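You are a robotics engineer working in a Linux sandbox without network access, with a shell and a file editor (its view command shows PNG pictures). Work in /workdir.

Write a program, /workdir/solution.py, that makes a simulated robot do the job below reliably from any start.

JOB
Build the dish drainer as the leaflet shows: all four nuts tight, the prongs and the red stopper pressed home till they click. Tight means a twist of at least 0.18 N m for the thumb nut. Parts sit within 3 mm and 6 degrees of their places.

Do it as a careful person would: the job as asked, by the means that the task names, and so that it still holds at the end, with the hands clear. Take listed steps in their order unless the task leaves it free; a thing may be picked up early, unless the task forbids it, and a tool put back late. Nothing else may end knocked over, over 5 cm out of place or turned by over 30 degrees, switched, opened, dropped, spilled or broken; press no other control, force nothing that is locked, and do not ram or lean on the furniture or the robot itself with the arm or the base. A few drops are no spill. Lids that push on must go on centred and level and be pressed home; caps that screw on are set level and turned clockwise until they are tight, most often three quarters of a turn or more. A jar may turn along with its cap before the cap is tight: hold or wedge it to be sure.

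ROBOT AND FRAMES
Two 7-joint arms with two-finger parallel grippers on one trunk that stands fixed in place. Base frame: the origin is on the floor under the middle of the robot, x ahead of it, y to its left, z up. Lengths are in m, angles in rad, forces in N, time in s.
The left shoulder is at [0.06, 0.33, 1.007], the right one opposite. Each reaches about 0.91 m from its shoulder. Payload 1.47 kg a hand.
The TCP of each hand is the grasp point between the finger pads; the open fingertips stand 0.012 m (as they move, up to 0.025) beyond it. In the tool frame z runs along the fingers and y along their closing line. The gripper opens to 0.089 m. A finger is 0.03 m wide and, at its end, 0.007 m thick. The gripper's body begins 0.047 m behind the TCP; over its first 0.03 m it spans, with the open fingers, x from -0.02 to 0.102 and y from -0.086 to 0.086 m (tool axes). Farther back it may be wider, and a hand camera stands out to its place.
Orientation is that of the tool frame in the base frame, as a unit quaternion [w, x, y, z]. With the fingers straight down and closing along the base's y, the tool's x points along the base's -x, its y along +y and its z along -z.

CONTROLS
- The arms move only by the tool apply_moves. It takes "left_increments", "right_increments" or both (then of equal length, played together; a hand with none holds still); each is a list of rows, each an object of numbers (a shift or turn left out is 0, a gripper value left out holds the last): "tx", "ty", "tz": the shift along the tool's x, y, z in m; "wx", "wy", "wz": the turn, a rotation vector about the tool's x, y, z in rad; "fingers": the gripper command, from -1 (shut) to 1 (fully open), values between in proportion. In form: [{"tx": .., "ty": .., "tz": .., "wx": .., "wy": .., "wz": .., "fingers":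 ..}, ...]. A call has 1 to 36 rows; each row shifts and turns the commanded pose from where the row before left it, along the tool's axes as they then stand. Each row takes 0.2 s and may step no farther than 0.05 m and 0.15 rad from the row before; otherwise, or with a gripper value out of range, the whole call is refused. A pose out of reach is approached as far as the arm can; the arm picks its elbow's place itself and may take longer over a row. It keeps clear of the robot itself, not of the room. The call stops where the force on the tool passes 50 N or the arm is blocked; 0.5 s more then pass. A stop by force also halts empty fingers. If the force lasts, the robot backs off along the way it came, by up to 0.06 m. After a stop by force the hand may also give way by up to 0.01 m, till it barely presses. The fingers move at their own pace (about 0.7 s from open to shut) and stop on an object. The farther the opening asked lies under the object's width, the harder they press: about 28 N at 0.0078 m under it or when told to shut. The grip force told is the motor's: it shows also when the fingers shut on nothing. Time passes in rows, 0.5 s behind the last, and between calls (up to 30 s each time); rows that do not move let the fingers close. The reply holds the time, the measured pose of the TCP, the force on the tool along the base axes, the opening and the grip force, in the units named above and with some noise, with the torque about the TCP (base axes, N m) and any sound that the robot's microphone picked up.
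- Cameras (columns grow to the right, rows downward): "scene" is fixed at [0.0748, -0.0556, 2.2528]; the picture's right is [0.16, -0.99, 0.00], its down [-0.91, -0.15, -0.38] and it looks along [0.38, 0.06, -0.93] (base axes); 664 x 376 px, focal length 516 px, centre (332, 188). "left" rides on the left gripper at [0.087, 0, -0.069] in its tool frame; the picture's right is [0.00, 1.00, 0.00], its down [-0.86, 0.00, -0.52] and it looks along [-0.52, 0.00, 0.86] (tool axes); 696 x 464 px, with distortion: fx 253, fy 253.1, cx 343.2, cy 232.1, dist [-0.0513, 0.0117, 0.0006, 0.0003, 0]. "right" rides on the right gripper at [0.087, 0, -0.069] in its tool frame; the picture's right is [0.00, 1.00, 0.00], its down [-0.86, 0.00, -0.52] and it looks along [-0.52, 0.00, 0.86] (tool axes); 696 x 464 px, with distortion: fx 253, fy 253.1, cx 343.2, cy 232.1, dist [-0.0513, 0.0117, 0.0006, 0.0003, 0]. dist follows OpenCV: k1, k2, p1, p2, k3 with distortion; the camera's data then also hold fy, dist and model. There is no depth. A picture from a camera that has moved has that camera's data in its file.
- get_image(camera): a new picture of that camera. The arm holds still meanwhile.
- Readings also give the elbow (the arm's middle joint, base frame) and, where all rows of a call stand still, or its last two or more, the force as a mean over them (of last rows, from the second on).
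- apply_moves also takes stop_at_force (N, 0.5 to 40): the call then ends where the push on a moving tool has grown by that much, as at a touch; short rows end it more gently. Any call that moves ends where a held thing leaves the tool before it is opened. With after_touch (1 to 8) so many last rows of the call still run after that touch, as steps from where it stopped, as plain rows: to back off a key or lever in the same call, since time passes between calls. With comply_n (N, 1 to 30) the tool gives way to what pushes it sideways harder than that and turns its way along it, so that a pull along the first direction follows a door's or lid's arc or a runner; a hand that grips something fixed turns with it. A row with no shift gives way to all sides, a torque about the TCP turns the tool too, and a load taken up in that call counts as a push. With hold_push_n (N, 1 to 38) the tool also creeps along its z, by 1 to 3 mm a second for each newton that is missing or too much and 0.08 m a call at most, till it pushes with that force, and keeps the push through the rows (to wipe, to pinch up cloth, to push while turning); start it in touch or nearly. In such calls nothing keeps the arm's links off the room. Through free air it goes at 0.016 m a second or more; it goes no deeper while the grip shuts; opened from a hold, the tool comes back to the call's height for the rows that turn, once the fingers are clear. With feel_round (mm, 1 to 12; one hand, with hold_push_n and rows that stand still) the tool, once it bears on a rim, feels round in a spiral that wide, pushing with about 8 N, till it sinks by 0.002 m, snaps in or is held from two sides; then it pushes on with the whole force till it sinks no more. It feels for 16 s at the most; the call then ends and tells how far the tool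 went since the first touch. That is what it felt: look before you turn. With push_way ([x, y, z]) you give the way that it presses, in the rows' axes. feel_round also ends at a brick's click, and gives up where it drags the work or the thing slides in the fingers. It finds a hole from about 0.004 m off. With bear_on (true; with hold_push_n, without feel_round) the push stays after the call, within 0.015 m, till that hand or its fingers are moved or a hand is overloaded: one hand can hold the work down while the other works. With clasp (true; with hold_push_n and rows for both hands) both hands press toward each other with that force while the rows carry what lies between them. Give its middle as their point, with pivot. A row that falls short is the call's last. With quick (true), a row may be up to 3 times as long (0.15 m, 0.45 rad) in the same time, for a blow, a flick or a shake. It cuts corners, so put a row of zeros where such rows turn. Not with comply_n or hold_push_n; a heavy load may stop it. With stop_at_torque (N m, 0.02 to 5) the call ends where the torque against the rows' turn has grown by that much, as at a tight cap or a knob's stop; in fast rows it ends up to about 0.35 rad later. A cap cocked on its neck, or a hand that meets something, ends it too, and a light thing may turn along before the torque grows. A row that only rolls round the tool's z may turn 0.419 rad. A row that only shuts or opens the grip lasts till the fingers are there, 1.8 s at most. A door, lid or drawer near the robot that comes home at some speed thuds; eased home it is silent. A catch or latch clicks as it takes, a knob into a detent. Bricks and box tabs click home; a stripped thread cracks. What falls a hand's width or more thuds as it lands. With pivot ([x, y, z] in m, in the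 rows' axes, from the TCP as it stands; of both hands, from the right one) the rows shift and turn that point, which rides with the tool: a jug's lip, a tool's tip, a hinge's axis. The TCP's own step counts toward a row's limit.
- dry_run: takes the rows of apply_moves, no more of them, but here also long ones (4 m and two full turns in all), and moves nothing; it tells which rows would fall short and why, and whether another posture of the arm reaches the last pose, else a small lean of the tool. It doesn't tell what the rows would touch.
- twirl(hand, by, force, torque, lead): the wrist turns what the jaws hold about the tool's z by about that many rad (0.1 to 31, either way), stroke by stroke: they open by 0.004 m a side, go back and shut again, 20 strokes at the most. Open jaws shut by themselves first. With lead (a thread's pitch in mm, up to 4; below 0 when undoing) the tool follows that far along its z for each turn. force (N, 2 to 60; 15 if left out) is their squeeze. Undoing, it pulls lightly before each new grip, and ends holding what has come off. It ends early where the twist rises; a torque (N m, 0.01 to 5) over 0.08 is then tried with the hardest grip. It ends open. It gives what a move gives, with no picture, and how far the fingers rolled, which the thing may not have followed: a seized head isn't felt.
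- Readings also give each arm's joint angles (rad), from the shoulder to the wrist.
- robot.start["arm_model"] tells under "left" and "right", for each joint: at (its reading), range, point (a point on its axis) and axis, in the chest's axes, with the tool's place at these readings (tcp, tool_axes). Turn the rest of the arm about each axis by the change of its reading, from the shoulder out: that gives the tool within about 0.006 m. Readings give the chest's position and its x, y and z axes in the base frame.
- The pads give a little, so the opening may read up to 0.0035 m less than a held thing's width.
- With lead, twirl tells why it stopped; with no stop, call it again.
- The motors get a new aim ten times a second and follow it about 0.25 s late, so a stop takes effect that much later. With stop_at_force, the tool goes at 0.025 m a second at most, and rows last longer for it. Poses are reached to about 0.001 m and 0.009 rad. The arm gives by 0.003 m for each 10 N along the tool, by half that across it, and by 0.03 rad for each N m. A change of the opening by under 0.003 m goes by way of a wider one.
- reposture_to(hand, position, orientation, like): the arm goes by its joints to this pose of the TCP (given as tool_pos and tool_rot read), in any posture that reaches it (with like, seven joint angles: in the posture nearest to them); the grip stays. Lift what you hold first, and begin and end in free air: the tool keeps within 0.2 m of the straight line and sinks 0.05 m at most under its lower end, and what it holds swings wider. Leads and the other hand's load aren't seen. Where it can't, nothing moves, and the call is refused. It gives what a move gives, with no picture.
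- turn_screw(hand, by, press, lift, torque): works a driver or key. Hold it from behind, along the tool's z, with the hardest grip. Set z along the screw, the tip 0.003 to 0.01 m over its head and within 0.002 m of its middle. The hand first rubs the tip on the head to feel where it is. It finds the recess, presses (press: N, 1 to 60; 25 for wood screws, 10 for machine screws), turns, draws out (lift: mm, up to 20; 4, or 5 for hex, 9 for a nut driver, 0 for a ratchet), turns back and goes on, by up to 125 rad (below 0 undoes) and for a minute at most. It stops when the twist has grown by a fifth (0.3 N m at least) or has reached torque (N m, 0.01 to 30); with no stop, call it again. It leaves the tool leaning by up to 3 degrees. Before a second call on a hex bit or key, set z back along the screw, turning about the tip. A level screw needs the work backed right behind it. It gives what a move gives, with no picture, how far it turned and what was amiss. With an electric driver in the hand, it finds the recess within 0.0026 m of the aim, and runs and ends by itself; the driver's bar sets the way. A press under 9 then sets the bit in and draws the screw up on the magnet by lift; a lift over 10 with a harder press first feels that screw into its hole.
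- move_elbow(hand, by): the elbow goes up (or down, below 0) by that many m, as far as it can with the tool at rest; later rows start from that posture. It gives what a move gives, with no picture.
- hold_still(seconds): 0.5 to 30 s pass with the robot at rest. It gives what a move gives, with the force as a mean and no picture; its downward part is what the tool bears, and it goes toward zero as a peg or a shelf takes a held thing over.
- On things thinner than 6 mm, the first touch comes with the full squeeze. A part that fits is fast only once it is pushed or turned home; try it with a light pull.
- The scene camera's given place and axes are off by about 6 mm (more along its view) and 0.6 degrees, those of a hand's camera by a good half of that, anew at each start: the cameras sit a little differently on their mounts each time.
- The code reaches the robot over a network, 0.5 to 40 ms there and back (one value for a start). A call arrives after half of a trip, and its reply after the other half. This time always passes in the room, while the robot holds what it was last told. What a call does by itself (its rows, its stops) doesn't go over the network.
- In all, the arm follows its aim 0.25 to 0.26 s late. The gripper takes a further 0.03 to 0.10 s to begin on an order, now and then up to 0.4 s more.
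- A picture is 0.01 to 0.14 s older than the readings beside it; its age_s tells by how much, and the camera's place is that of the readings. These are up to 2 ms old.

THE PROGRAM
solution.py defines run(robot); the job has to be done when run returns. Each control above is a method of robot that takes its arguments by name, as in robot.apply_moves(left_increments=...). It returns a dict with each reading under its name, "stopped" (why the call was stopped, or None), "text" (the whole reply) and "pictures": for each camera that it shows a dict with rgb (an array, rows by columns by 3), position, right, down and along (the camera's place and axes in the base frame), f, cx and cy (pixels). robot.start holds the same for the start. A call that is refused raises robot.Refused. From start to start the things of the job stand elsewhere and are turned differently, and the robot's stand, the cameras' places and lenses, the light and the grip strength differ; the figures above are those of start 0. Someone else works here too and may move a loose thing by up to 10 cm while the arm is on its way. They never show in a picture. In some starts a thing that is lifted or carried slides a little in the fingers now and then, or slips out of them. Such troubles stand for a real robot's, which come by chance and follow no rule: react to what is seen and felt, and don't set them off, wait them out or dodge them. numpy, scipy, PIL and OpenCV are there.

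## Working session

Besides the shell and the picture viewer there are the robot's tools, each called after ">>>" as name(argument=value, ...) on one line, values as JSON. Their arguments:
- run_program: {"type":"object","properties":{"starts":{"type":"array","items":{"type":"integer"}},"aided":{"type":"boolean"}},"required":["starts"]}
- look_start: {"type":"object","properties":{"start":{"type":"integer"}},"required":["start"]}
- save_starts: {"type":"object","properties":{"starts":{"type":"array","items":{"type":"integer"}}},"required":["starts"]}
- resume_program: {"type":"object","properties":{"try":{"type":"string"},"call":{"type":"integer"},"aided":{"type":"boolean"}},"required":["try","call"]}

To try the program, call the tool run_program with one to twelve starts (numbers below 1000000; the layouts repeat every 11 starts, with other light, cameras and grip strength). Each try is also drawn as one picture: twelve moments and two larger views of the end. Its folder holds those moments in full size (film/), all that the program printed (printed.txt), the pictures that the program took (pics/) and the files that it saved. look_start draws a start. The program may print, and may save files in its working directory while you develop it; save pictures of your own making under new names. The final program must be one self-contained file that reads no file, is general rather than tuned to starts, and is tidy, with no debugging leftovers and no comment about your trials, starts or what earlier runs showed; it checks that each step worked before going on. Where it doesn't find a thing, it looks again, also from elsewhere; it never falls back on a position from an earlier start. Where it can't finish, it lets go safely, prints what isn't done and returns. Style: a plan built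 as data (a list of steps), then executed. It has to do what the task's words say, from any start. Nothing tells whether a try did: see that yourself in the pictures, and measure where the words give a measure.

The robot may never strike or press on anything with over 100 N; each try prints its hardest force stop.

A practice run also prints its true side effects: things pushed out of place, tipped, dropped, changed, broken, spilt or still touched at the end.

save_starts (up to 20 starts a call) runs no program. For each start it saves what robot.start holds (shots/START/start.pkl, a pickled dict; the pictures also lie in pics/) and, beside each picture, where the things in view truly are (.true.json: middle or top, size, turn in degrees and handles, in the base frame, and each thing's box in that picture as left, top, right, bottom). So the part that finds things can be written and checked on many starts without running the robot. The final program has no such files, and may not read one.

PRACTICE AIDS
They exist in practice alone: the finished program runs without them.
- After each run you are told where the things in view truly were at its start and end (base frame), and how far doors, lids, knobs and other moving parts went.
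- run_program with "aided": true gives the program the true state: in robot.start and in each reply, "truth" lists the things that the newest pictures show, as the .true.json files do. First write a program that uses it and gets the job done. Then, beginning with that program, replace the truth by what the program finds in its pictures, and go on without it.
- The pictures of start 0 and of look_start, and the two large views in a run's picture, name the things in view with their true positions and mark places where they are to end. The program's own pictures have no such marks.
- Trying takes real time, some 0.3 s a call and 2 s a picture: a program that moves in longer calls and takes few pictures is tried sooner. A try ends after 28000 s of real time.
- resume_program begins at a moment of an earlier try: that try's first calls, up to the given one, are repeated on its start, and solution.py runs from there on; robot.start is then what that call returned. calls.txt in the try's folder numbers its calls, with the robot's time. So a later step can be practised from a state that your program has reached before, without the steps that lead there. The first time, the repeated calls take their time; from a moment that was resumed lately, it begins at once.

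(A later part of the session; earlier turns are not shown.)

View /workdir/runs/035_start236/film.png

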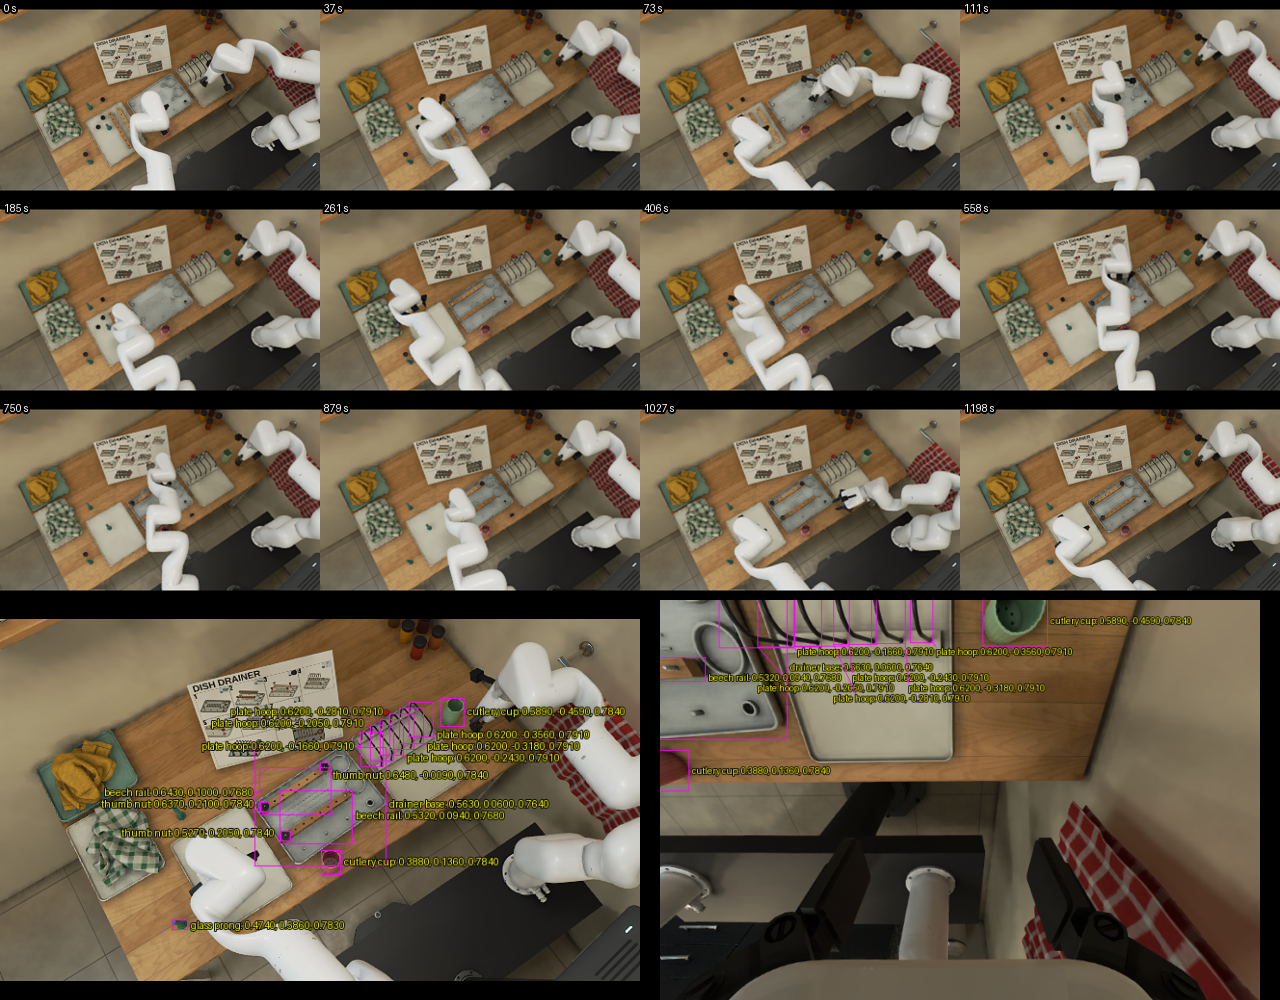

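```bash
cd /workdir; cat src/h_job.py
```

```text
# ---------------------------------------------------------------------------- the work

SURVEY = [(0.38, 0.36, 0.0, 0.35), (0.52, 0.34, 1.5, 0.45), (0.64, 0.33, 0.0, 0.5), (0.55, 0.22, -1.5, 0.2)]
FROM_ABOVE = [(-1.5, 0.1, 0.3), (-0.5, 0.55, 0.3), (0.5, 0.2, 0.3), (1.5, 0.4, 0.3)]
FROM_ASIDE = [(2.2, -0.3, 0.24), (0.75, -0.2, 0.22), (-0.75, -0.2, 0.22), (-2.2, -0.3, 0.24)]
PECKS = np.vstack([np.zeros((2, 3)), 1.5 * MM * circle(6), 3 * MM * circle(10)])
SLIDES = [pose((x * MM, 0, z * MM), (0, turn, 0)) for x in (-7, 0, 7) for z in (-7, 0, 7) for turn in (-0.14, 0, 0.14)]
SLIDE_SPREAD = np.array([5 * MM, 0.7 * MM, 5 * MM, 0.02, 0.1, 0.003])
BASE_FITS = [(np.array([0.2 * MM, 0.2 * MM, 0.3 * MM, 0, 0, 0.003]), (4, 3, 2, 2), 0.8),
             (np.array([2 * MM, 2 * MM, 2 * MM, 0.01, 0.01, 0.02]), (6, 5, 4, 3, 2, 2), 0.6),
             (2 * BASE.spread, (16, 14, 12, 10) + WIDE_REACHES, BASE.least_match)]
TOUCH_FORCE, WEDGE_TORQUE, WEDGED_LEAN, LEAN_LIMIT = 4, 0.1, 0.027, 0.045
SEATING_TORQUE, TIGHT_TORQUES = 0.1, (0.25, 0.3)
MOST_TUGS, SWING = 4, 0.022


class Builder:
    """Carries out the steps.

    busy is the arm at work, load the thing in its hand, hold that thing's pose in the tool's frame and origin the
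    pose it was taken from. doubts are places that need another look, misses those where a thing didn't show, and
    tugs counts the attempts at each slide of the base."""

    def __init__(self, robot):
        self.arms = [Arm(robot, "left"), Arm(robot, "right")]
        self.world, self.doubts, self.misses, self.tugs = World(), [], [], Counter()
        self.busy = self.load = self.hold = self.origin = None

    # ------------------------------------------------------------------------ moving

    def bulk(self, arm):
        """Points on the hand and on what it holds, in tool axes."""
        points = gripper_points(round(arm.opening, 2))
        return points if self.load is None else np.vstack([points, apply(self.hold, np.vstack(self.load.kind.pieces))])

    def rise(self, arm):
        lift = raised(arm.aim, self.bulk(arm))[2, 3] - arm.aim[2, 3]
        if lift > 3 * MM:
            arm.go(shift(z=lift) @ arm.aim if self.load else backed_off(arm.aim, lift))

    def travel(self, arm, goal, opening=None):
        """Goes up and across to above goal, round the leaflet if need be, once the other arm is out of the way."""
        if self.busy not in (arm, None):
            self.travel(self.busy, self.busy.rest)
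        self.busy = arm
        points = self.bulk(arm) if opening is None else np.vstack([self.bulk(arm), gripper_points(opening)])
        start, end, obstacles = raised(arm.aim, points), raised(goal, points), self.world.obstacles([self.load])
        for back in np.arange(0, 0.4, 0.05):
            limit = max(start[0, 3], end[0, 3]) - back
            detour = [shift(x=limit - tool[0, 3]) @ tool for tool in (start, end) if tool[0, 3] > limit]
            stops = [start, *detour, end]
            way = [tool for pair in zip(stops, stops[1:]) for tool in arm.between(*pair)]
            rooms = [self.world.room(obstacles, apply(tool, points)) for tool in way]
            if min(rooms) >= min(rooms[0], rooms[-1]):
                break
        self.rise(arm)
        for stop in stops[1:]:
            stride = 3 if max(arm.fold(arm.aim), arm.fold(stop)) > 0.06 else 6
            for tool in arm.between(arm.aim, stop)[::-stride][::-1]:
                arm.untwist()
                arm.go(raised(tool, points), opening)
        arm.untwist()

    def withdraw(self):
        if self.busy:
            self.travel(self.busy, self.busy.rest)
        self.busy = None

    # ------------------------------------------------------------------------ looking

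    def look_over_table(self, arm):
        views = []
        for x, y, yaw, lean in SURVEY:
            self.travel(arm, tool_pose((x, y * arm.sign, TABLE + 0.33), yaw * arm.sign, lean), FULLY_OPEN)
            views.append(arm.look())
        return views

    def look_around(self, point, sides, arm=None):
        """Pictures of a point from sides given as turn, lean and distance, or from as near as is safe."""
        arm = arm or max(self.arms, key=lambda arm: arm.sign * point[1] + 0.15 * (arm is self.busy))
        obstacles, hand, views = self.world.obstacles(), gripper_points(FULLY_OPEN), []
        for turn, lean, distance in sides:
            tool = tool_pose(point, arm.bearing(tool_pose(point, 0)) + turn * arm.sign, lean)
            tool = raised(tool @ shift(*-apply(CAMERA_IN_TOOL, (0, -0.25 * distance, distance))), hand)
            retreat = ((0.48, 0.33 * arm.sign, TABLE + 0.2) - tool[:3, 3]) / 12
            for _ in range(12):
                if arm.at_ease(tool) and self.world.room(obstacles, apply(tool, hand)) == len(MARGINS):
                    self.travel(arm, tool, FULLY_OPEN)
                    views.append(arm.look())
                    break
                tool = shift(*retreat) @ tool
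        return views

    def find_base(self, views, cameras=()):
        """Searches the views for the base, and calibrates the given cameras on it."""
        options = []
        for thing in sweep(BASE, views, WORK_AREA, TABLE, 4):
            for camera in cameras:
                camera.mount = np.eye(4)
            fit(thing, views, reaches=(8, 8, 6, 6, 4, 3, 2), cameras=cameras)
            options.append((thing, [camera.mount for camera in cameras]))
        base, mounts = max(options, key=lambda option: option[0].match, default=(None, []))
        if base is None or base.match < BASE.least_match:
            raise Trouble("the base wasn't found")
        for camera, mount in zip(cameras, mounts):
            camera.mount = mount
        self.world.base = base
        self.world.move_base(base.frame)

    def check_base(self, view):
        """Follows the base if it has shifted a little."""
        world = self.world
        hidden_by = [thing for thing in world.parts if thing.seat is not None or thing is self.load]
        best = Thing(BASE, world.base.frame)
        for spread, reaches, enough in BASE_FITS:
            base = fit(Thing(BASE, world.base.frame), [view], spread, None, reaches, hidden_by)
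            best = base if base.match > best.match + 0.05 else best
            if best.match > enough:
                level = upright((*best.position[:2], TABLE), yaw_of(best.frame))
                world.move_base(level if world.bears(level) else best.frame)
                return
        world.base.match = 0.0
        raise Trouble("the base isn't where it was")

    def check_load(self, arm, view):
        """Measures how the load sits in the fingers."""
        thing, kind, tool = self.load, self.load.kind, arm.tool
        if not arm.holds(kind):
            raise Trouble(f"the {kind.name} slipped out of the fingers")
        pads, thing.frame = tool @ shift(z=12 * MM), tool @ self.hold
        sighting = fit(Thing(kind, thing.frame), [view], kind.play, pads, (6, 4, 3, 2, 2))
        if sighting.match < 0.75 and not kind.small:
            guesses = [Thing(kind, pads @ slide @ inverse(pads) @ thing.frame) for slide in SLIDES]
            slid = max((fit(guess, [view], SLIDE_SPREAD, pads, WIDE_REACHES) for guess in guesses),
                       key=lambda option: option.match)
            sighting = slid if slid.match > sighting.match + 0.2 else sighting
        moved, self.hold = norm(sighting.middle - thing.middle), inverse(tool) @ sighting.frame
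        thing.frame = sighting.frame
        if sighting.match < 0.4 or kind.small and moved > 3 * MM:
            raise Trouble(f"the {kind.name} slid in the fingers")

    def lose(self, thing):
        """Forgets a thing, so that it is looked for anew."""
        self.world.parts.remove(thing)
        self.doubts.append(np.r_[thing.middle[:2], TABLE])

    def relocate(self, thing, view):
        """Makes sure that a loose thing is still where it was, unless it has proved hard to see there."""
        sighting = sighted(thing, [view])
        if sighting.match > thing.kind.least_match:
            thing.frame = sighting.frame
        elif all(norm(thing.middle - point) > 4 * MM for point in self.misses):
            self.misses.append(thing.middle)
            self.lose(thing)
            raise Trouble(f"the {thing.kind.name} isn't where it was")

    def confirm(self, things, views):
        """Makes sure that things sit in their seats; looks from more sides before it doubts that."""
        for sides in ([], FROM_ABOVE, FROM_ASIDE):
            for view in self.look_around(things[0].middle, sides)[::-1] or views:
                self.check_base(view)
                things = [thing for thing in things if not shows_seated(thing, view)]
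            if not things:
                return
        for thing in things:
            self.lose(thing)
        raise Trouble(f"a {things[0].kind.name} isn't in its place")

    # ------------------------------------------------------------------------ taking and putting

    def take(self, carry):
        """Comes down on a thing in two stages, making sure at each that it is still there, and grips it."""
        arm, thing, world = carry.arm, carry.thing, self.world
        self.travel(arm, backed_off(thing.frame @ carry.grip, 30 * MM), carry.opening)
        self.relocate(thing, arm.look())
        tool = thing.frame @ carry.grip
        over = np.vstack(thing.pieces)[:, 2].max() + 8 * MM - apply(tool, gripper_points(carry.opening))[:, 2].min()
        arm.descend(backed_off(tool, over))
        self.relocate(thing, arm.look())
        tool = thing.frame @ carry.grip
        arm.settle(backed_off(tool, over - 4 * MM), [0])
        if arm.feel(backed_off(arm.aim, tool[2, 3] - arm.tool[2, 3]), TOUCH_FORCE + 1, 4 * MM) \
                and arm.tool[2, 3] > tool[2, 3] + 3 * MM:
            for finger in finger_blocks(carry.opening)[:2]:
                world.note_bump(apply(arm.tool, finger[:4]))
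            self.lose(thing)
            raise Trouble(f"the fingers met something beside the {thing.kind.name}")
        arm.grip(0.0)
        if not arm.holds(thing.kind):
            arm.grip(carry.opening)
            self.lose(thing)
            raise Trouble(f"the fingers missed the {thing.kind.name}")
        self.load, self.hold, self.origin = thing, inverse(arm.tool) @ thing.frame, thing.frame
        self.hold[1, 3] -= (self.hold @ carry.grip)[1, 3]

    def lift(self, arm):
        if not arm.pull(30 * MM):
            raise Trouble(f"the {self.load.kind.name} didn't come free")

    def let_go(self, arm):
        self.load.frame = arm.tool @ self.hold
        arm.grip(self.load.kind.width + 2 * RELEASE_GAP)
        self.load = None

    def set_down(self, arm, place):
        """Lowers the load on a place; a hoop is worked back into its holder."""
        thing = self.load
        if thing.kind is HOOP:
            place = shift(z=-10 * MM) @ upright(apply(place, 10 * MM * UP), yaw_of(place))
        tool = place @ inverse(self.hold)
        self.travel(arm, tool)
        arm.descend(shift(z=35 * MM) @ tool)
        for offset in PECKS:
            arm.settle(shift(*offset + 25 * MM * UP) @ tool)
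            arm.feel(shift(z=-40 * MM) @ arm.aim, TOUCH_FORCE, 3 * MM)
            if thing.kind is not HOOP or arm.tool[2, 3] < tool[2, 3] + 6 * MM:
                break
        self.let_go(arm)
        self.rise(arm)
        thing.examined, thing.match = False, min(thing.match, 0.7)
        if thing.kind is not HOOP and not thing.fallen:
            thing.frame = upright((*thing.position[:2], self.world.floor_at(thing.position)), yaw_of(thing.frame))

    def move_aside(self, thing, near, keep_out=(), onward=None):
        """Puts a thing on a free place, and tells whether there was a way to."""
        carry = plan_move(self.world, self.arms, thing, near, keep_out, onward)
        if carry:
            self.take(carry)
            self.lift(carry.arm)
            self.origin = carry.target
            self.set_down(carry.arm, carry.target)
        return bool(carry)

    def make_way(self, thing, target):
        """Moves a neighbour that keeps the hands from a thing, or else stands the thing where it is handier."""
        def distance(other):
            return norm(other.position - thing.position)

        def move_one(others):
            return any(self.move_aside(other, other.position, [thing.position + 0.16 * circle(12)]) for other in others)

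        world = self.world
        neighbours = [other for other in sorted(world.parts, key=distance)
                      if other.seat is None and other.kind is not HOOP and 0 < distance(other) < 0.2]
        culprits = (other for other in neighbours if not thing.fallen
                    and plan_carry(world, self.arms, thing, target, world.obstacles([thing, other])))
        return (move_one(culprits)
                or thing.kind is not HOOP and self.move_aside(thing, (thing.position + (0.45, 0, 0)) / 2, onward=target)
                or move_one(neighbours))

    def gather(self, kind):
        """The loose parts of a kind, after a search if there are none and a closer look at any that is unclear."""
        world = self.world
        if not world.loose(kind):
            world.update([view for arm in self.arms for view in self.look_over_table(arm)], WORK_AREA)
        for side in (0, 0.3, -0.3):
            if not world.loose(kind):
                world.update(self.look_around(world.base.position + (0, side, 0), FROM_ABOVE + FROM_ASIDE), WORK_AREA)
        for thing in world.loose(kind):
            if not thing.examined and (thing.match < kind.sure_match or thing.fallen):
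                views = self.look_around(thing.middle, FROM_ASIDE + FROM_ABOVE[:1])
                thing.examined, thing.match = True, 0.0
                world.update(views, around(thing.middle, 0.15), [kind])
        return world.loose(kind)

    def choose(self, kind, seat):
        """Plans to bring a part to its seat: one that already lies there or on the base, or else the handiest."""
        world = self.world
        target = Thing(kind, world.base.frame @ seat)
        for _ in range(5):
            things = self.gather(kind)
            if not things:
                raise Trouble(f"no loose {kind.name} was found")
            things = [thing for thing in things if thing.overlaps(target)] \
                or [thing for thing in things if thing.overlaps(world.base)] or things
            carries = [plan_carry(world, self.arms, thing, target.frame) for thing in things if not thing.fallen]
            if any(carries):
                return min(filter(None, carries), key=lambda carry: carry.cost)
            if not any(self.make_way(thing, target.frame) for thing in things):
                break
        raise Trouble(f"no hand can bring a {kind.name} to its place")

    def rock(self, arm, target):
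        """Works a rail that rests on its studs down them, and tells whether it went home.

        It is swung about its lower end till the other end finds its stud too. Pulled up, a cocked rail would jam."""
        target = target @ spin(np.pi * (target[:3, 0] @ self.load.frame[:3, 0] < 0))
        for count in range(8):
            view = arm.look()
            for _ in range(2):
                self.check_load(arm, view)
            lie = inverse(target) @ self.load.frame
            low, high = sorted(apply(lie, RAIL.ends) + np.outer(((-1) ** count, 0), MM * UP), key=lambda end: end[2])
            if high[2] < RAIL.slack or count > 1 and low[2] > RAIL.entry - 4 * MM:
                return high[2] < RAIL.slack
            if high[2] < RAIL.entry - 5 * MM:
                arm.feel(shift(z=-8 * MM) @ target @ inverse(self.hold), 10)
            else:
                angles = np.interp(range(36), (-1, 8, 26, 35), (yaw_of(lie), SWING, -SWING, 0)) - yaw_of(lie)
                pivot = shift(*apply(target, low))
                arm.rub([pivot @ spin(angle) @ inverse(pivot) @ arm.aim for angle in angles], TOUCH_FORCE - 1)
        return False

    def insert(self, arm, seat):
        """Lines the load up over its seat by sight and lowers it by touch; tries close by if it meets the edge."""
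        kind, world = self.load.kind, self.world
        mount = Thing(SOCKETS, world.base.frame)

        def goal(height):
            return mount.frame @ shift(z=height) @ seat @ inverse(self.hold)

        def height():
            return (apply(inverse(mount.frame @ seat) @ arm.tool @ self.hold, kind.inside) - kind.inside)[:, 2].max()

        def line_up():
            view = arm.look()
            self.check_load(arm, view)
            self.check_base(view)
            mount.frame = world.base.frame
            if kind is HOOP:
                fit(mount, [view], reaches=(3, 2, 2), hidden_by=[thing for thing in world.parts if thing.kind is HOOP])

        def home():
            return arm.clicked if kind.clicks else height() < kind.slack

        self.travel(arm, goal(0))
        line_up()
        arm.descend(goal(kind.entry + 11 * MM))
        arm.sounds = ""
        for offset in PECKS:
            line_up()
            arm.settle(shift(*offset) @ goal(kind.entry + 3 * MM))
            if not arm.feel(shift(z=-height() - 14 * MM) @ arm.aim, TOUCH_FORCE):
                raise Trouble(f"the {kind.name} met nothing at its place")
            if kind.press and height() < kind.entry - 2.5 * MM and not home():
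                arm.feel(shift(z=-height() - 14 * MM) @ arm.aim, kind.press, 1.5 * MM)
            if home() and arm.holds(kind) or kind is RAIL and self.rock(arm, mount.frame @ seat):
                return
            if not arm.pull(kind.entry + 11 * MM - height()):
                break
        raise Trouble(f"the {kind.name} wouldn't go into its place")

    def free_hand(self):
        """After a trouble, puts the load back or else down, and lifts the open hand clear."""
        arm, thing = self.busy, self.load
        if thing and arm.holds(thing.kind):
            place, self.origin = self.origin, None
            if place is not None and arm.pull(20 * MM):
                self.set_down(arm, place)
                return
            arm.feel(shift(z=TABLE - (arm.tool @ self.hold)[2, 3]) @ arm.aim, TOUCH_FORCE, 5 * MM)
        if thing:
            self.let_go(arm)
            self.lose(thing)
        elif arm and arm.read("finger_force") > 5:
            arm.grip(arm.opening + 2 * RELEASE_GAP)
        if arm:
            self.rise(arm)

    def recover(self):
        """Frees the hand, and looks again wherever something was amiss."""
        world = self.world
        self.free_hand()
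        if world.base and not world.base.match:
            self.find_base(self.look_around(world.base.position, FROM_ABOVE + FROM_ASIDE))
        while self.doubts:
            point = self.doubts.pop()
            self.doubts = [other for other in self.doubts if norm(other - point) > 0.1]
            views = self.look_around(point, FROM_ABOVE + FROM_ASIDE)
            world.check_seats(views)
            world.update(views, around(point, 0.3))

    # ------------------------------------------------------------------------ the steps; each passes over what is done

    def survey(self):
        """Looks the table over with both hands, calibrates their cameras on the base and finds the parts."""
        world, views = self.world, []
        if world.parts:
            return
        self.withdraw()
        cameras = [arm.camera for arm in self.arms]
        for arm in self.arms:
            arm.unwind()
        for arm in self.arms:
            views += self.look_over_table(arm)
            balance_colours(arm.camera, views[-len(SURVEY):])
        self.find_base(views, cameras)
        leaflets = [thing for thing in sweep(LEAFLET, views, WORK_AREA, TABLE, 8) if abs(yaw_of(thing.frame)) < 1]
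        if not leaflets:
            raise Trouble("the leaflet wasn't found")
        world.leaflet = fit(leaflets[0], views)
        for arm in self.arms[::-1]:
            views += self.look_around(world.base.position, FROM_ABOVE + FROM_ASIDE, arm)
        fit(world.base, views, reaches=WIDE_REACHES, cameras=cameras)
        for kinds in ([RAIL], PARTS):
            world.parts = []
            world.update(views, WORK_AREA, kinds)
            world.map_table(views)
        for arm in self.arms:
            arm.wall = world.wall

    def slide_base(self, seats, support):
        """Slides the base by its rim to where an upright hand reaches these seats, unless it keeps sticking.

        An overhanging end is lifted a little, or it would catch on the table's edge."""
        world, opening = self.world, 22 * MM
        done = all(thing and (thing.tight or thing.kind is not NUT) for thing in map(world.seated, seats))
        if done or self.tugs[support] == MOST_TUGS:
            return
        goal = Thing(BASE, plan_slide(world, self.arms, seats, support))
        if norm(goal.position - world.base.position) < 7 * MM:
            return
        for thing in [thing for thing in world.parts if thing.seat is None]:
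            gap = -max(cv2.pointPolygonTest(goal.footprint, corner.tolist(), True) for corner in thing.footprint)
            if gap < 20 * MM and not self.move_aside(thing, thing.position, [goal.footprint]) and gap < 5 * MM:
                raise Trouble(f"a {thing.kind.name} is in the base's way")
        self.tugs[support] += 1
        lift = 0.0 if world.bears(world.base.frame, 1.0) else BASE.sag
        arm, grip = plan_rim_grip(world, self.arms, shift(z=lift / 2) @ world.base.frame, goal.frame, opening)
        self.travel(arm, world.base.frame @ grip, opening)
        self.check_base(arm.look())
        arm.descend(shift(z=20 * MM) @ world.base.frame @ grip)
        if arm.feel(world.base.frame @ grip, TOUCH_FORCE + 1, 4 * MM):
            raise Trouble("the fingers met something beside the base's rim")
        arm.grip(0.0)
        for step in filter(any, (lift * UP, (goal.position - world.base.position) * [1, 1, 0], -lift / 3 * UP)):
            arm.feel(shift(*step) @ arm.aim, 15, 5 * MM)
        world.move_base(shift(*(arm.tool[:2, 3] - (world.base.frame @ grip)[:2, 3])) @ world.base.frame)
        arm.grip(opening)
        self.rise(arm)
        for view in [arm.look()] + self.look_around(world.base.position, FROM_ABOVE[1:3], arm):
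            self.check_base(view)
        if abs(world.base.position[0] - goal.position[0]) > 8 * MM:
            raise Trouble("the base didn't follow the hand")

    def fit_part(self, kind, seat):
        """Brings a part to its seat. A hoop is left leaning back, which makes room for the fingers at the next one."""
        world = self.world
        if world.seated(seat):
            return
        carry = self.choose(kind, seat)
        turned_seat = inverse(world.base.frame) @ carry.target
        self.take(carry)
        if not (kind is RAIL and lies_over(carry.thing, carry.target) and self.rock(carry.arm, carry.target)):
            self.lift(carry.arm)
            self.insert(carry.arm, turned_seat)
        self.let_go(carry.arm)
        carry.thing.seat = seat
        if kind is HOOP:
            carry.arm.feel(shift(*-13 * MM * world.base.frame[:3, 0]) @ carry.arm.aim, TOUCH_FORCE - 1, 3 * MM)
        self.rise(carry.arm)
        self.confirm([carry.thing], [carry.arm.look()])

    def tighten(self, seat):
        """Runs a nut down stroke by stroke until it bears each of the test torques."""
        world, opening = self.world, NUT.width + 2 * RELEASE_GAP
        nut = world.seated(seat)
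        if nut.tight:
            return
        arm = max(self.arms, key=lambda arm: plan_strokes(world, arm, nut)[1] + 0.6 * (arm is self.busy))
        start, stroke = plan_strokes(world, arm, nut)
        if not stroke:
            raise Trouble("no hand has room to turn the nut")
        grip = inverse(nut.frame) @ start
        self.travel(arm, start, opening)
        self.check_base(arm.look())
        arm.descend(shift(z=28 * MM) @ nut.frame @ grip)
        arm.settle(nut.frame @ grip, np.array([22, 12, 6, 3, 0]) * MM)
        start, turned, tests = arm.aim, 0.0, None
        while tests != []:
            arm.grip(0.0)
            if not arm.holds(NUT) or turned > 20 * np.pi:
                self.lose(nut)
                raise Trouble("the nut doesn't run down its stud")
            before = arm.roll(arm.tool)
            if tests is None:
                tests = list(TIGHT_TORQUES) if arm.twist(stroke, stop_at_torque=SEATING_TORQUE) else None
            else:
                tests = tests[1:] if arm.twist(min(stroke, 2 * FLUTE), 0.04, stop_at_torque=tests[0]) else None
            angle = before - arm.roll(arm.tool)
            turned += angle
            arm.grip(opening)
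            if tests != []:
                arm.twist(-angle)
                arm.go(start)
        self.rise(arm)
        self.confirm([nut], [arm.look()])
        nut.tight = True

    def wedge(self, hoop):
        """Stands a hoop upright and turns it between loose fingers till its legs wedge in their wide holes."""
        bar, opening = HOOP.top * UP, HOOP.width + 2 * RELEASE_GAP
        arm, grip = plan_hoop_grip(self.world, self.arms, hoop, self.busy)
        self.travel(arm, hoop.frame @ grip, opening)
        self.confirm([hoop], [arm.look()])
        if tilt_of(hoop.slant) < WEDGED_LEAN:
            return
        tool = hoop.frame @ grip
        aside = shift(*apply(hoop.frame @ hoop.slant, bar)[:2] - apply(hoop.frame, bar)[:2])
        self.travel(arm, aside @ tool, opening)
        if arm.feel(aside @ tool, TOUCH_FORCE, 5 * MM) and arm.tool[2, 3] > tool[2, 3] + 3 * MM:
            arm.feel(aside @ arm.aim, TOUCH_FORCE)
            raise Trouble("the next hoop leant in the fingers' way")
        arm.follow(arm.between(arm.aim, shift(z=2 * MM) @ tool, 4 * MM), 8 * MM)
        arm.settle(tool, [0])
        centre = shift(*apply(arm.aim @ inverse(grip), bar))
        arm.follow([centre @ spin(angle) @ inverse(centre) @ arm.aim for angle in np.r_[0.04, 0.08:0.23:0.008]],
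                   stop_at_torque=WEDGE_TORQUE)
        arm.grip(opening)
        self.rise(arm)
        self.confirm([hoop], [arm.look()])

    def straighten(self, seat):
        hoop = self.world.seated(seat)
        for _ in range(3):
            if tilt_of(hoop.slant) > WEDGED_LEAN:
                self.wedge(hoop)
        if tilt_of(hoop.slant) > LEAN_LIMIT:
            raise Trouble("the hoop still leans")

    def inspect(self):
        """Makes sure that every part still sits in its place."""
        self.confirm(list(self.world.parts), [])
        if any(tilt_of(self.world.seated(seat).slant) > LEAN_LIMIT for seat in SEATS[HOOP]):
            raise Trouble("a hoop leans")


# ---------------------------------------------------------------------------- the plan

Step = namedtuple("Step", "label action arguments")
ATTEMPTS, LEAST_SUPPORT = 8, 0.45


def assembly_plan():
    steps = [Step("finding the parts", Builder.survey, ()),
             Step("bringing the base within reach", Builder.slide_base, (SEATS[RAIL] + SEATS[NUT], LEAST_SUPPORT))]
    for kind, seats in SEATS.items():
        if kind is HOOP:
            steps.append(Step("placing the base for the hoops", Builder.slide_base, (seats, BASE.stance)))
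        for number, seat in enumerate(seats, 1):
            name = f"{kind.name} {number} of {len(seats)}"
            steps.append(Step(f"fitting {name}", Builder.fit_part, (kind, seat)))
            if kind is NUT:
                steps.append(Step(f"tightening {name}", Builder.tighten, (seat,)))
    straightening = [Step(f"straightening hoop {number}", Builder.straighten, (seat,))
                     for number, seat in enumerate(SEATS[HOOP], 1)][::-1]
    return [*steps, *straightening, Step("checking the drainer", Builder.inspect, ()),
            Step("taking the hands away", Builder.withdraw, ())]


def run(robot):
    """Works through the plan; after a trouble it recovers and begins again with the first step that isn't done."""
    builder, plan, troubles = Builder(robot), assembly_plan(), Counter()
    number = 0
    while troubles[number] < ATTEMPTS:
        try:
            builder.recover()
            for number, step in enumerate(plan):
                step.action(builder, *step.arguments)
            print("The dish drainer is built.")
            return
        except (Trouble, robot.Refused) as trouble:
            print(f"Trouble in {plan[number].label}: {trouble}")
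            troubles[number] += 1
    for action in (builder.free_hand, builder.free_hand, builder.withdraw):
        with suppress(Trouble, robot.Refused):
            action()
    print("Not done: " + ", ".join(step.label for step in plan[number:]))
```

```bash
cd /workdir; cat src/f_arm.py src/e_world.py
```

```text
# ---------------------------------------------------------------------------- arms

UPPER_ARM, FOREARM, FOREARM_KINK = 0.298, 0.351, 0.22
WRIST_BEHIND, WRIST_ASIDE = 0.247, 0.076
WRIST_NEAREST, WRIST_FARTHEST = 0.175, 0.638
ROLL_LIMIT, TWIST_LIMIT, WALL_SPACE = 2.5, 0.35, 0.21
HEAVIEST_PART = 1.6


class Trouble(Exception):
    """A step went wrong in a way that a fresh attempt may mend."""


class Arm:
    """One arm with its gripper and camera. aim is the commanded pose, tool the measured one, wall the y of the wall."""

    def __init__(self, robot, side):
        self.robot, self.side, self.reply = robot, side, robot.start
        self.sign = 1 if side == "left" else -1
        self.shoulder = np.add(robot.start["chest position"], robot.start["arm_model"][side]["point"][0])
        self.rest = tool_pose([0.44, 0.39 * self.sign, TABLE + 0.3], 0.0)
        self.aim, self.wall = self.tool, -np.inf
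        self.camera = Camera()
        self.sounds = ""

    def read(self, name):
        return np.array(self.reply[f"{self.side}_{name}"])

    @property
    def tool(self):
        return pose(self.read("tool_pos"), Rotation.from_quat(np.roll(self.read("tool_rot"), -1)).as_rotvec())

    @property
    def opening(self):
        return float(self.read("width"))

    @property
    def clicked(self):
        return "snap" in self.sounds or "click" in self.sounds

    def holds(self, kind):
        return (kind.height if kind is RAIL else kind.width) - 3.5 * MM < self.opening < kind.width + 2.3 * MM

    def look(self):
        return View(self.robot.get_image(camera=self.side)["pictures"][self.side], self.camera, self.opening)

    def wrist(self, tool):
        """Where the wrist's middle joint is, seen from the shoulder."""
        line = tool[:3, 3] - WRIST_BEHIND * tool[:3, 2] - self.shoulder
        return line - WRIST_ASIDE * unit(line - line @ tool[:3, 2] * tool[:3, 2])

    def bearing(self, tool):
        x, y, _ = self.wrist(tool)
        return np.arctan2(y, x)

    def stretch(self, tool):
        return norm(self.wrist(tool))

    def elbow(self, tool):
        """Where the elbow is, seen from the shoulder."""
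        wrist = self.wrist(tool)
        along = min((UPPER_ARM ** 2 + wrist @ wrist - FOREARM ** 2) / (2 * norm(wrist)), UPPER_ARM)
        line = unit(wrist)
        return along * line + np.sqrt(max(UPPER_ARM ** 2 - along ** 2, 0)) * unit(UP - line[2] * line)

    def bend(self, tool):
        """The angle between forearm and tool, below 0 if the wrist is bent backward. Near 0, the arm flails."""
        slope = np.arcsin(unit(self.elbow(tool) - self.wrist(tool))[2]) + FOREARM_KINK
        along, aside, up = tool[:3, 2] @ (spin(self.bearing(tool)) @ pose(rotvec=(0, slope, 0)))[:3, :3]
        return np.copysign(np.arccos(along), 0.7 * abs(aside) - up)

    def roll(self, tool):
        """About how far the last joint stands from its middle."""
        x, y, _ = (tool[:3, 3] - self.shoulder) @ tool[:3, :3]
        return np.arctan2(y, x)

    def fold(self, tool):
        """How far the elbow stands behind the shoulder."""
        return max(-self.elbow(tool)[:2] @ unit(self.wrist(tool)[:2]), 0)

    def clears_wall(self, tool, spare=0.0):
        """Whether the arm keeps away from what hangs on the wall, even if its folded elbow swings out."""
        outermost = min(self.wrist(tool)[1] - spare, self.elbow(tool)[1] - 0.6 * self.fold(tool))
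        return self.shoulder[1] + outermost > self.wall + WALL_SPACE

    def reaches(self, tool):
        return (WRIST_NEAREST < self.stretch(tool) < WRIST_FARTHEST and abs(self.roll(tool)) < ROLL_LIMIT
                and self.sign * (tool[1, 3] + 0.1 * tool[1, 0]) > -0.12 - 0.25 * tool[0, 3]
                and self.sign * self.bearing(tool) > -1.0 and self.bend(tool) > -0.15 and self.clears_wall(tool))

    def at_ease(self, tool):
        return self.reaches(tool) and self.bend(tool) > 0.2 and self.fold(tool) < 0.09 and self.clears_wall(tool, 0.03)

    def strain(self, tool):
        stretch = self.stretch(tool)
        return (0.1 * self.roll(tool) ** 2 + 30 * max(stretch - 0.6, 0.23 - stretch, 0)
                + 15 * max(0.3 - self.bend(tool), 0))

    def between(self, start, goal, step=0.045):
        """Poses a row apart that lead to goal without winding up the wrist or leaving the arm's reach."""
        ends = []
        for tool in (start, goal):
            swing = unit(np.cross(tool[:3, 2], UP)) * (np.pi - tilt_of(tool))
            yaw, bearing = yaw_of(pose(rotvec=-swing) @ tool), self.bearing(tool)
            ends.append(np.r_[tool[:3, 3] - self.shoulder, swing, bearing + wrap(yaw - bearing)])
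        change = ends[1] - ends[0]
        count = int(max(norm(change[:3]) / step, (norm(change[3:6]) + abs(change[6])) / 0.14)) + 1
        nearest = min(norm(ends[0][:2]), norm(ends[1][:2]), 0.28)
        farthest, poses = max(self.stretch(start), self.stretch(goal), WRIST_FARTHEST - 10 * MM), []
        for state in np.linspace(*ends, count + 1)[1:]:
            state[0] = max(state[0], np.sqrt(max(nearest ** 2 - state[1] ** 2, 0)))
            tool = pose(state[:3] + self.shoulder, state[3:6]) @ tool_pose((0, 0, 0), state[6])
            poses.append(shift(*unit(self.wrist(tool)[:2]) * min(farthest - self.stretch(tool), 0)) @ tool)
        longest = norm(np.diff([tool[:3, 3] for tool in [start] + poses], axis=0)).max()
        return poses if longest < 0.049 else self.between(start, goal, 0.8 * step)

    def send(self, rows, aim, **options):
        """Plays rows that lead to aim, and tells whether they were stopped or fell short."""
        self.reply = self.robot.apply_moves(**{f"{self.side}_increments": rows}, **options)
        self.sounds += str(self.reply.get("heard", ""))
        short = bool(self.reply["stopped"]) or "out of reach" in self.reply["text"]
        self.aim = self.tool if short else aim
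        if "left the tool" in str(self.reply["stopped"]) and self.opening < 2 * MM:
            raise Trouble("the load slipped out of the fingers")
        return short

    def follow(self, poses, opening=None, **options):
        for first in range(0, len(poses), 36):
            rows, aim = [], self.aim
            for goal in poses[first:first + 36]:
                change, aim = inverse(aim) @ goal, goal
                values = np.r_[change[:3, 3], rotvec_of(change)].round(7).tolist()
                rows.append(dict(zip(("tx", "ty", "tz", "wx", "wy", "wz"), values)))
            if opening is not None:
                rows[0].update(fingers_row(opening))
            if self.send(rows, aim, **options):
                return True
        return False

    def go(self, goal, opening=None):
        """Moves through free air."""
        for _ in range(4):
            short = self.follow(self.between(self.aim, goal) + [goal], opening)
            if not short or norm(difference(goal, self.tool) * [1, 1, 1, 0.1, 0.1, 0.1]) < 5 * MM:
                return
            if self.reply["stopped"]:
                break
        raise Trouble(f"the {self.side} arm fell short: {self.reply['stopped'] or 'out of reach'}")

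    def settle(self, goal, heights=(5 * MM, 2.5 * MM, 0.0)):
        """Comes down on goal in small steps, each of which takes out most of the remaining error."""
        for height in heights:
            error = difference(shift(z=height) @ goal, self.tool) * [0.8, 0.8, 1, 0.8, 0.8, 0.8]
            self.follow(self.between(self.aim, nudged(self.aim, error)))

    def feel(self, goal, force, step=2 * MM):
        """Moves slowly toward goal and tells whether something pushed back on the way."""
        return self.follow(self.between(self.aim, goal, step), stop_at_force=force)

    def rub(self, poses, force):
        """Follows the poses sideways while it presses down."""
        self.follow(poses, hold_push_n=force, push_way=(-self.aim[2, :3]).tolist())
        self.aim = self.tool

    def descend(self, goal):
        """Moves down through air that ought to be free."""
        if self.feel(goal, 8, 10 * MM) and norm(difference(goal, self.tool)[:3]) > 4 * MM:
            raise Trouble(f"the {self.side} hand was stopped on its way down")

    def pull(self, height):
        """Rises gently and tells whether the load came free, with nothing else hanging on it."""
        goal = shift(z=height) @ self.aim
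        if all(self.feel(goal, 3.5, 3 * MM) for _ in range(3)):
            return False
        for _ in range(4):
            if self.read("force")[2] > -HEAVIEST_PART:
                return True
            self.send([{}] * 3, self.aim)
        return False

    def twist(self, angle, step=0.4, **options):
        """Rolls the tool clockwise about its own axis and tells whether that was stopped."""
        count = int(abs(angle) / step) + 1
        return self.follow([self.aim @ spin(angle * (row + 1) / count) for row in range(count)], **options)

    def grip(self, opening):
        self.send([fingers_row(opening)], self.aim)

    def unwind(self):
        """Swings the hand in from the side, rolls it away from its last joint's end and brings it to rest."""
        inward = spin(-self.sign * max(self.sign * self.bearing(self.aim), 0))
        ahead = shift(*self.shoulder) @ inward @ shift(*-self.shoulder) @ self.aim
        self.go(shift(z=self.rest[2, 3] - ahead[2, 3]) @ ahead, FULLY_OPEN)
        self.twist(0.3 * self.sign * self.read("joint angles")[6], 0.14)
        self.go(self.rest)

    def untwist(self):
        """Turns the upper arm back toward the plane of the arm, or the elbow would swing out sideways."""
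        joints = self.read("joint angles")
        if abs(joints[2]) < TWIST_LIMIT - 1.2 * self.fold(self.tool):
            return
        joints[[0, 2]] = -self.sign * self.bearing(self.tool), 0.0
        try:
            self.reply = self.robot.reposture_to(hand=self.side, position=self.read("tool_pos").tolist(),
                                                 orientation=self.read("tool_rot").tolist(), like=joints.tolist())
        except self.robot.Refused:
            return
        self.aim = self.tool


def fingers_row(opening):
    return {"fingers": float(np.clip(2 * opening / FULLY_OPEN - 1, -1, 1))}


# ---------------------------------------------------------------------------- what stands on the table

TRAY_FLOOR, TRAY_RIM, HOLDER_TOP = TABLE + np.array([4, 12.5, 26]) * MM
MARGINS = np.array([0, 2, 4, 8, 14]) * MM


def disc(radius):
    return cv2.getStructuringElement(cv2.MORPH_ELLIPSE, (2 * int(round(radius)) + 1,) * 2)


def patches(mask, width):
    """The outlines of the patches in a mask that are at least so many cells wide."""
    mask = cv2.morphologyEx(mask.astype(np.uint8), cv2.MORPH_OPEN, np.ones((width, width), np.uint8))
    return [outline[:, 0] for outline in cv2.findContours(mask, cv2.RETR_EXTERNAL, cv2.CHAIN_APPROX_NONE)[0]]


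def around(point, distance):
    return point[:2] - distance, point[:2] + distance


def distinct(candidates, others=()):
    """The clearest of the candidates that overlap neither each other nor the others."""
    found = []
    for thing in sorted(candidates, key=lambda candidate: -candidate.match * min(candidate.score, 0.7) ** 0.3):
        if thing.match > thing.kind.least_match and not any(thing.overlaps(other) for other in [*others, *found]):
            found.append(thing)
    return found


class World:
    """The things that have been seen, and maps of the table: floor bears things, ground adds rims and walls."""

    def __init__(self):
        self.grid = Grid((0.0, -0.9), (1.2, 0.9), 2 * MM)
        self.base, self.leaflet, self.parts = None, None, []
        self.table = np.ones(self.grid.shape, np.uint8)
        self.floor = np.full(self.grid.shape, (TABLE + TRAY_FLOOR) / 2, np.float32)
        self.ground = self.floor.copy()

    @property
    def things(self):
        return [thing for thing in (self.base, self.leaflet) if thing] + self.parts

    @property
    def wall(self):
        """The y of the table's right edge, where the wall is."""
        return self.grid.low[1] + self.grid.cell * self.table.any(1).argmax()

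    def loose(self, kind):
        return [thing for thing in self.parts if thing.kind is kind and thing.seat is None]

    def missing(self, kind):
        return kind.count - sum(thing.kind is kind for thing in self.parts)

    def seated(self, seat):
        return next((thing for thing in self.parts if thing.seat is seat), None)

    def move_base(self, frame):
        self.base.frame = frame
        for thing in self.parts:
            if thing.seat is not None:
                thing.frame = frame @ thing.seat

    def floor_at(self, point):
        if np.all(np.abs(apply(inverse(self.base.frame), point)[:2]) < BASE.half):
            return TABLE + BASE.floor
        return float(self.grid.read(self.floor, point))

    def bears(self, base, share=BASE.stance):
        """Whether this share of a base at this pose, reckoned from its middle, is on the table."""
        return self.grid.read(self.table, apply(base, share * BASE.edges[0])).all()

    def behind_leaflet(self, point):
        x, y, _ = apply(inverse(self.leaflet.frame), point)
        return x > 0 and abs(y) < LEAFLET.half_width

    def paint(self, layer, points, value):
        cells = ((points[:, :2] - self.grid.low) / self.grid.cell * 16).round().astype(np.int32)
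        cv2.fillConvexPoly(layer, cv2.convexHull(cells), float(value), shift=4)

    def note_bump(self, points):
        """Raises the ground under points that have met something unseen."""
        layer = np.zeros_like(self.ground)
        self.paint(layer, points, points[:, 2].min())
        self.ground = np.maximum(self.ground, layer)

    def map_table(self, views):
        """Tells the table from the trays on it and the space around it, by where wood shows."""
        layers = []
        for view in views:
            rgb, clear = view.rgb, view.clear(self.things, 3)
            wood = (likeness(rgb, WOOD, 0.16) > 0.5) & (rgb[..., 0] > 50)
            layers.append(self.grid.overhead(view, np.dstack([wood * clear, clear]).astype(np.float32), TRAY_RIM))
        wooden, seen = cv2.split(sum(layers))
        bare = patches(wooden > np.maximum(0.7 * seen, 1.5), 9)
        middle = self.grid.cells(self.base.position)
        corners = np.vstack([patch for patch in bare if norm(patch - middle).min() * self.grid.cell < 0.58])
        self.table[:] = 0
        cv2.fillConvexPoly(self.table, cv2.boxPoints(cv2.minAreaRect(corners)).round().astype(np.int32), 1)
        distances = [cv2.distanceTransform(1 - known.astype(np.uint8), cv2.DIST_L2, 3)
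                     for known in (wooden > 0.9, (wooden <= 0.9) & (seen > 1.5))]
        covered, trays = (distances[1] < distances[0]) * self.table, np.zeros_like(self.table)
        for thing in (self.base, self.leaflet):
            self.paint(covered, 1.05 * thing.footprint - 0.05 * thing.footprint.mean(0), 0)
        for patch in patches(covered, 45):
            if not self.behind_leaflet(self.grid.points(patch.mean(0), TABLE)):
                cv2.fillConvexPoly(trays, cv2.convexHull(patch), 1)
        self.floor[:] = np.where(cv2.erode(trays, disc(4)), TRAY_FLOOR, TABLE)
        self.ground[:] = np.where(trays > cv2.erode(trays, disc(2)), TRAY_RIM, self.floor)
        for hoop in self.loose(HOOP):
            for foot in HOOP.wire[[0, -1]]:
                self.paint(self.ground, apply(hoop.frame, foot + box((-11, 11), (-22, 22), [0]) * MM), HOLDER_TOP)
        rows = np.flatnonzero(self.table.any(1))
        self.ground[:rows[0] + 20] = self.ground[rows[-1] + 20:] = TABLE + 1

    def heights(self, without=()):
        """A map of how high everything but these things reaches."""
        layer = np.zeros_like(self.ground)
        pieces = [piece for thing in self.things if thing not in without for piece in thing.pieces]
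        for piece in sorted(pieces, key=lambda points: points[:, 2].max()):
            self.paint(layer, piece, piece[:, 2].max())
        return np.maximum(layer, self.ground)

    def obstacles(self, without=()):
        """That map, widened by each of the MARGINS in turn."""
        layer = self.heights(without)
        return np.dstack([cv2.dilate(layer, disc(margin / self.grid.cell)) for margin in MARGINS])

    def room(self, obstacles, points):
        """How many of the MARGINS these points keep; 0 means that they touch something."""
        return int(np.all(points[:, 2:] > self.grid.read(obstacles, points), 0).sum())

    def plausible(self, thing):
        """Whether a sighting is on the table before the leaflet, and isn't the drain, which looks like a nut."""
        at_drain = norm(apply(inverse(self.base.frame), thing.middle)[:2] - BASE.drain) < 15 * MM
        return (self.grid.read(self.table, thing.footprint).any() and not self.behind_leaflet(thing.position)
                and not (thing.kind is NUT and at_drain))

    def spot(self, kind, views, area, wanted):
        """The loose things of a kind that the views show within the area, the clearest first.

        A free pose always fits a little better than a standing one, so it has to win by a margin."""
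        others = [thing for thing in self.parts if thing.seat is not None or (thing.kind is not kind and thing.match)]
        standing = [thing for tilt, floor in product(kind.stands, (TABLE, TRAY_FLOOR))
                    for thing in sweep(kind, views, area, floor, kind.count + 5, tilt)]
        for thing in filter(self.plausible, standing):
            thing.frame[2, 3] += self.floor_at(thing.position) + kind.perch - thing.bottom
            fit(thing, nearest_views(thing, views), reaches=WIDE_REACHES)
        found = distinct(standing, others)
        sure = [thing for thing in found if thing.match > kind.sure_match]
        if len(sure) < wanted:
            fallen = hunt(kind, views, area, others + sure)
            fallen += hunt_rails(views, area, others + sure) if kind is RAIL else []
            for thing in filter(self.plausible, fallen):
                fit(thing, nearest_views(thing, views), FALLEN_SPREAD, upright(thing.middle), WIDE_REACHES)
                sunk, level = thing.bottom < TABLE - 3 * MM, abs(thing.frame[2, 2]) > 0.94
                thing.match -= 1 if sunk else 0.04 if kind is RAIL and not thing.fallen else 0.2 if level else 0.1
            found = sure + distinct([thing for thing in found + fallen
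                                     if all(norm(thing.middle - other.middle) > 12 * MM for other in others + sure)])
        return found[:kind.count]

    def check_seats(self, views):
        """Finds missing parts that have settled into their seats by themselves."""
        for kind, seats in SEATS.items():
            for seat in seats:
                thing = Thing(kind, self.base.frame @ seat)
                if self.missing(kind) and not kind.clicks and not self.seated(seat) \
                        and sum(shows_seated(thing, view) for view in views) > len(views) / 2:
                    thing.seat = seat
                    self.parts.append(thing)

    def update(self, views, area, kinds=PARTS):
        """Brings the loose parts within the area up to date. One that doesn't show keeps its place, with no match."""
        nearby = [thing for thing in self.parts if np.all((area[0] < thing.middle[:2]) & (thing.middle[:2] < area[1]))]
        for thing in nearby:
            if thing.seat is None and sighted(thing, nearest_views(thing, views)).match < thing.kind.least_match:
                thing.match = 0.0
        for kind in kinds:
            known, missing = self.loose(kind), self.missing(kind)
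            if not missing and all(thing.match for thing in known):
                continue
            lost = [thing for thing in known if not thing.match or thing in nearby]
            for thing in lost:
                thing.match = 0.0
            strangers = []
            for new in self.spot(kind, views, area, missing + len(lost)):
                old = next((thing for thing in known if norm(thing.middle - new.middle) < 12 * MM), None)
                if old:
                    old.adopt(new)
                else:
                    strangers.append(new)
            for new in strangers:
                lost = [thing for thing in lost if not thing.match]
                if missing:
                    self.parts.append(new)
                    missing -= 1
                elif lost:
                    min(lost, key=lambda thing: norm(thing.position - new.position)).adopt(new)
```

```bash
cd /workdir/runs/035_start236; ls | head; ls pics | wc -l; grep -n -i "thud\|slip\|left the tool\|blocked" calls.txt | cut -c1-220 | head -20; sed -n 1,3p calls.txt | cut -c1-300
```

```text
calls.txt
film
film.png
pics
printed.txt
solution.py
254
1 1.0 s apply_moves
2 2.7 s apply_moves
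3 6.9 s apply_moves
```

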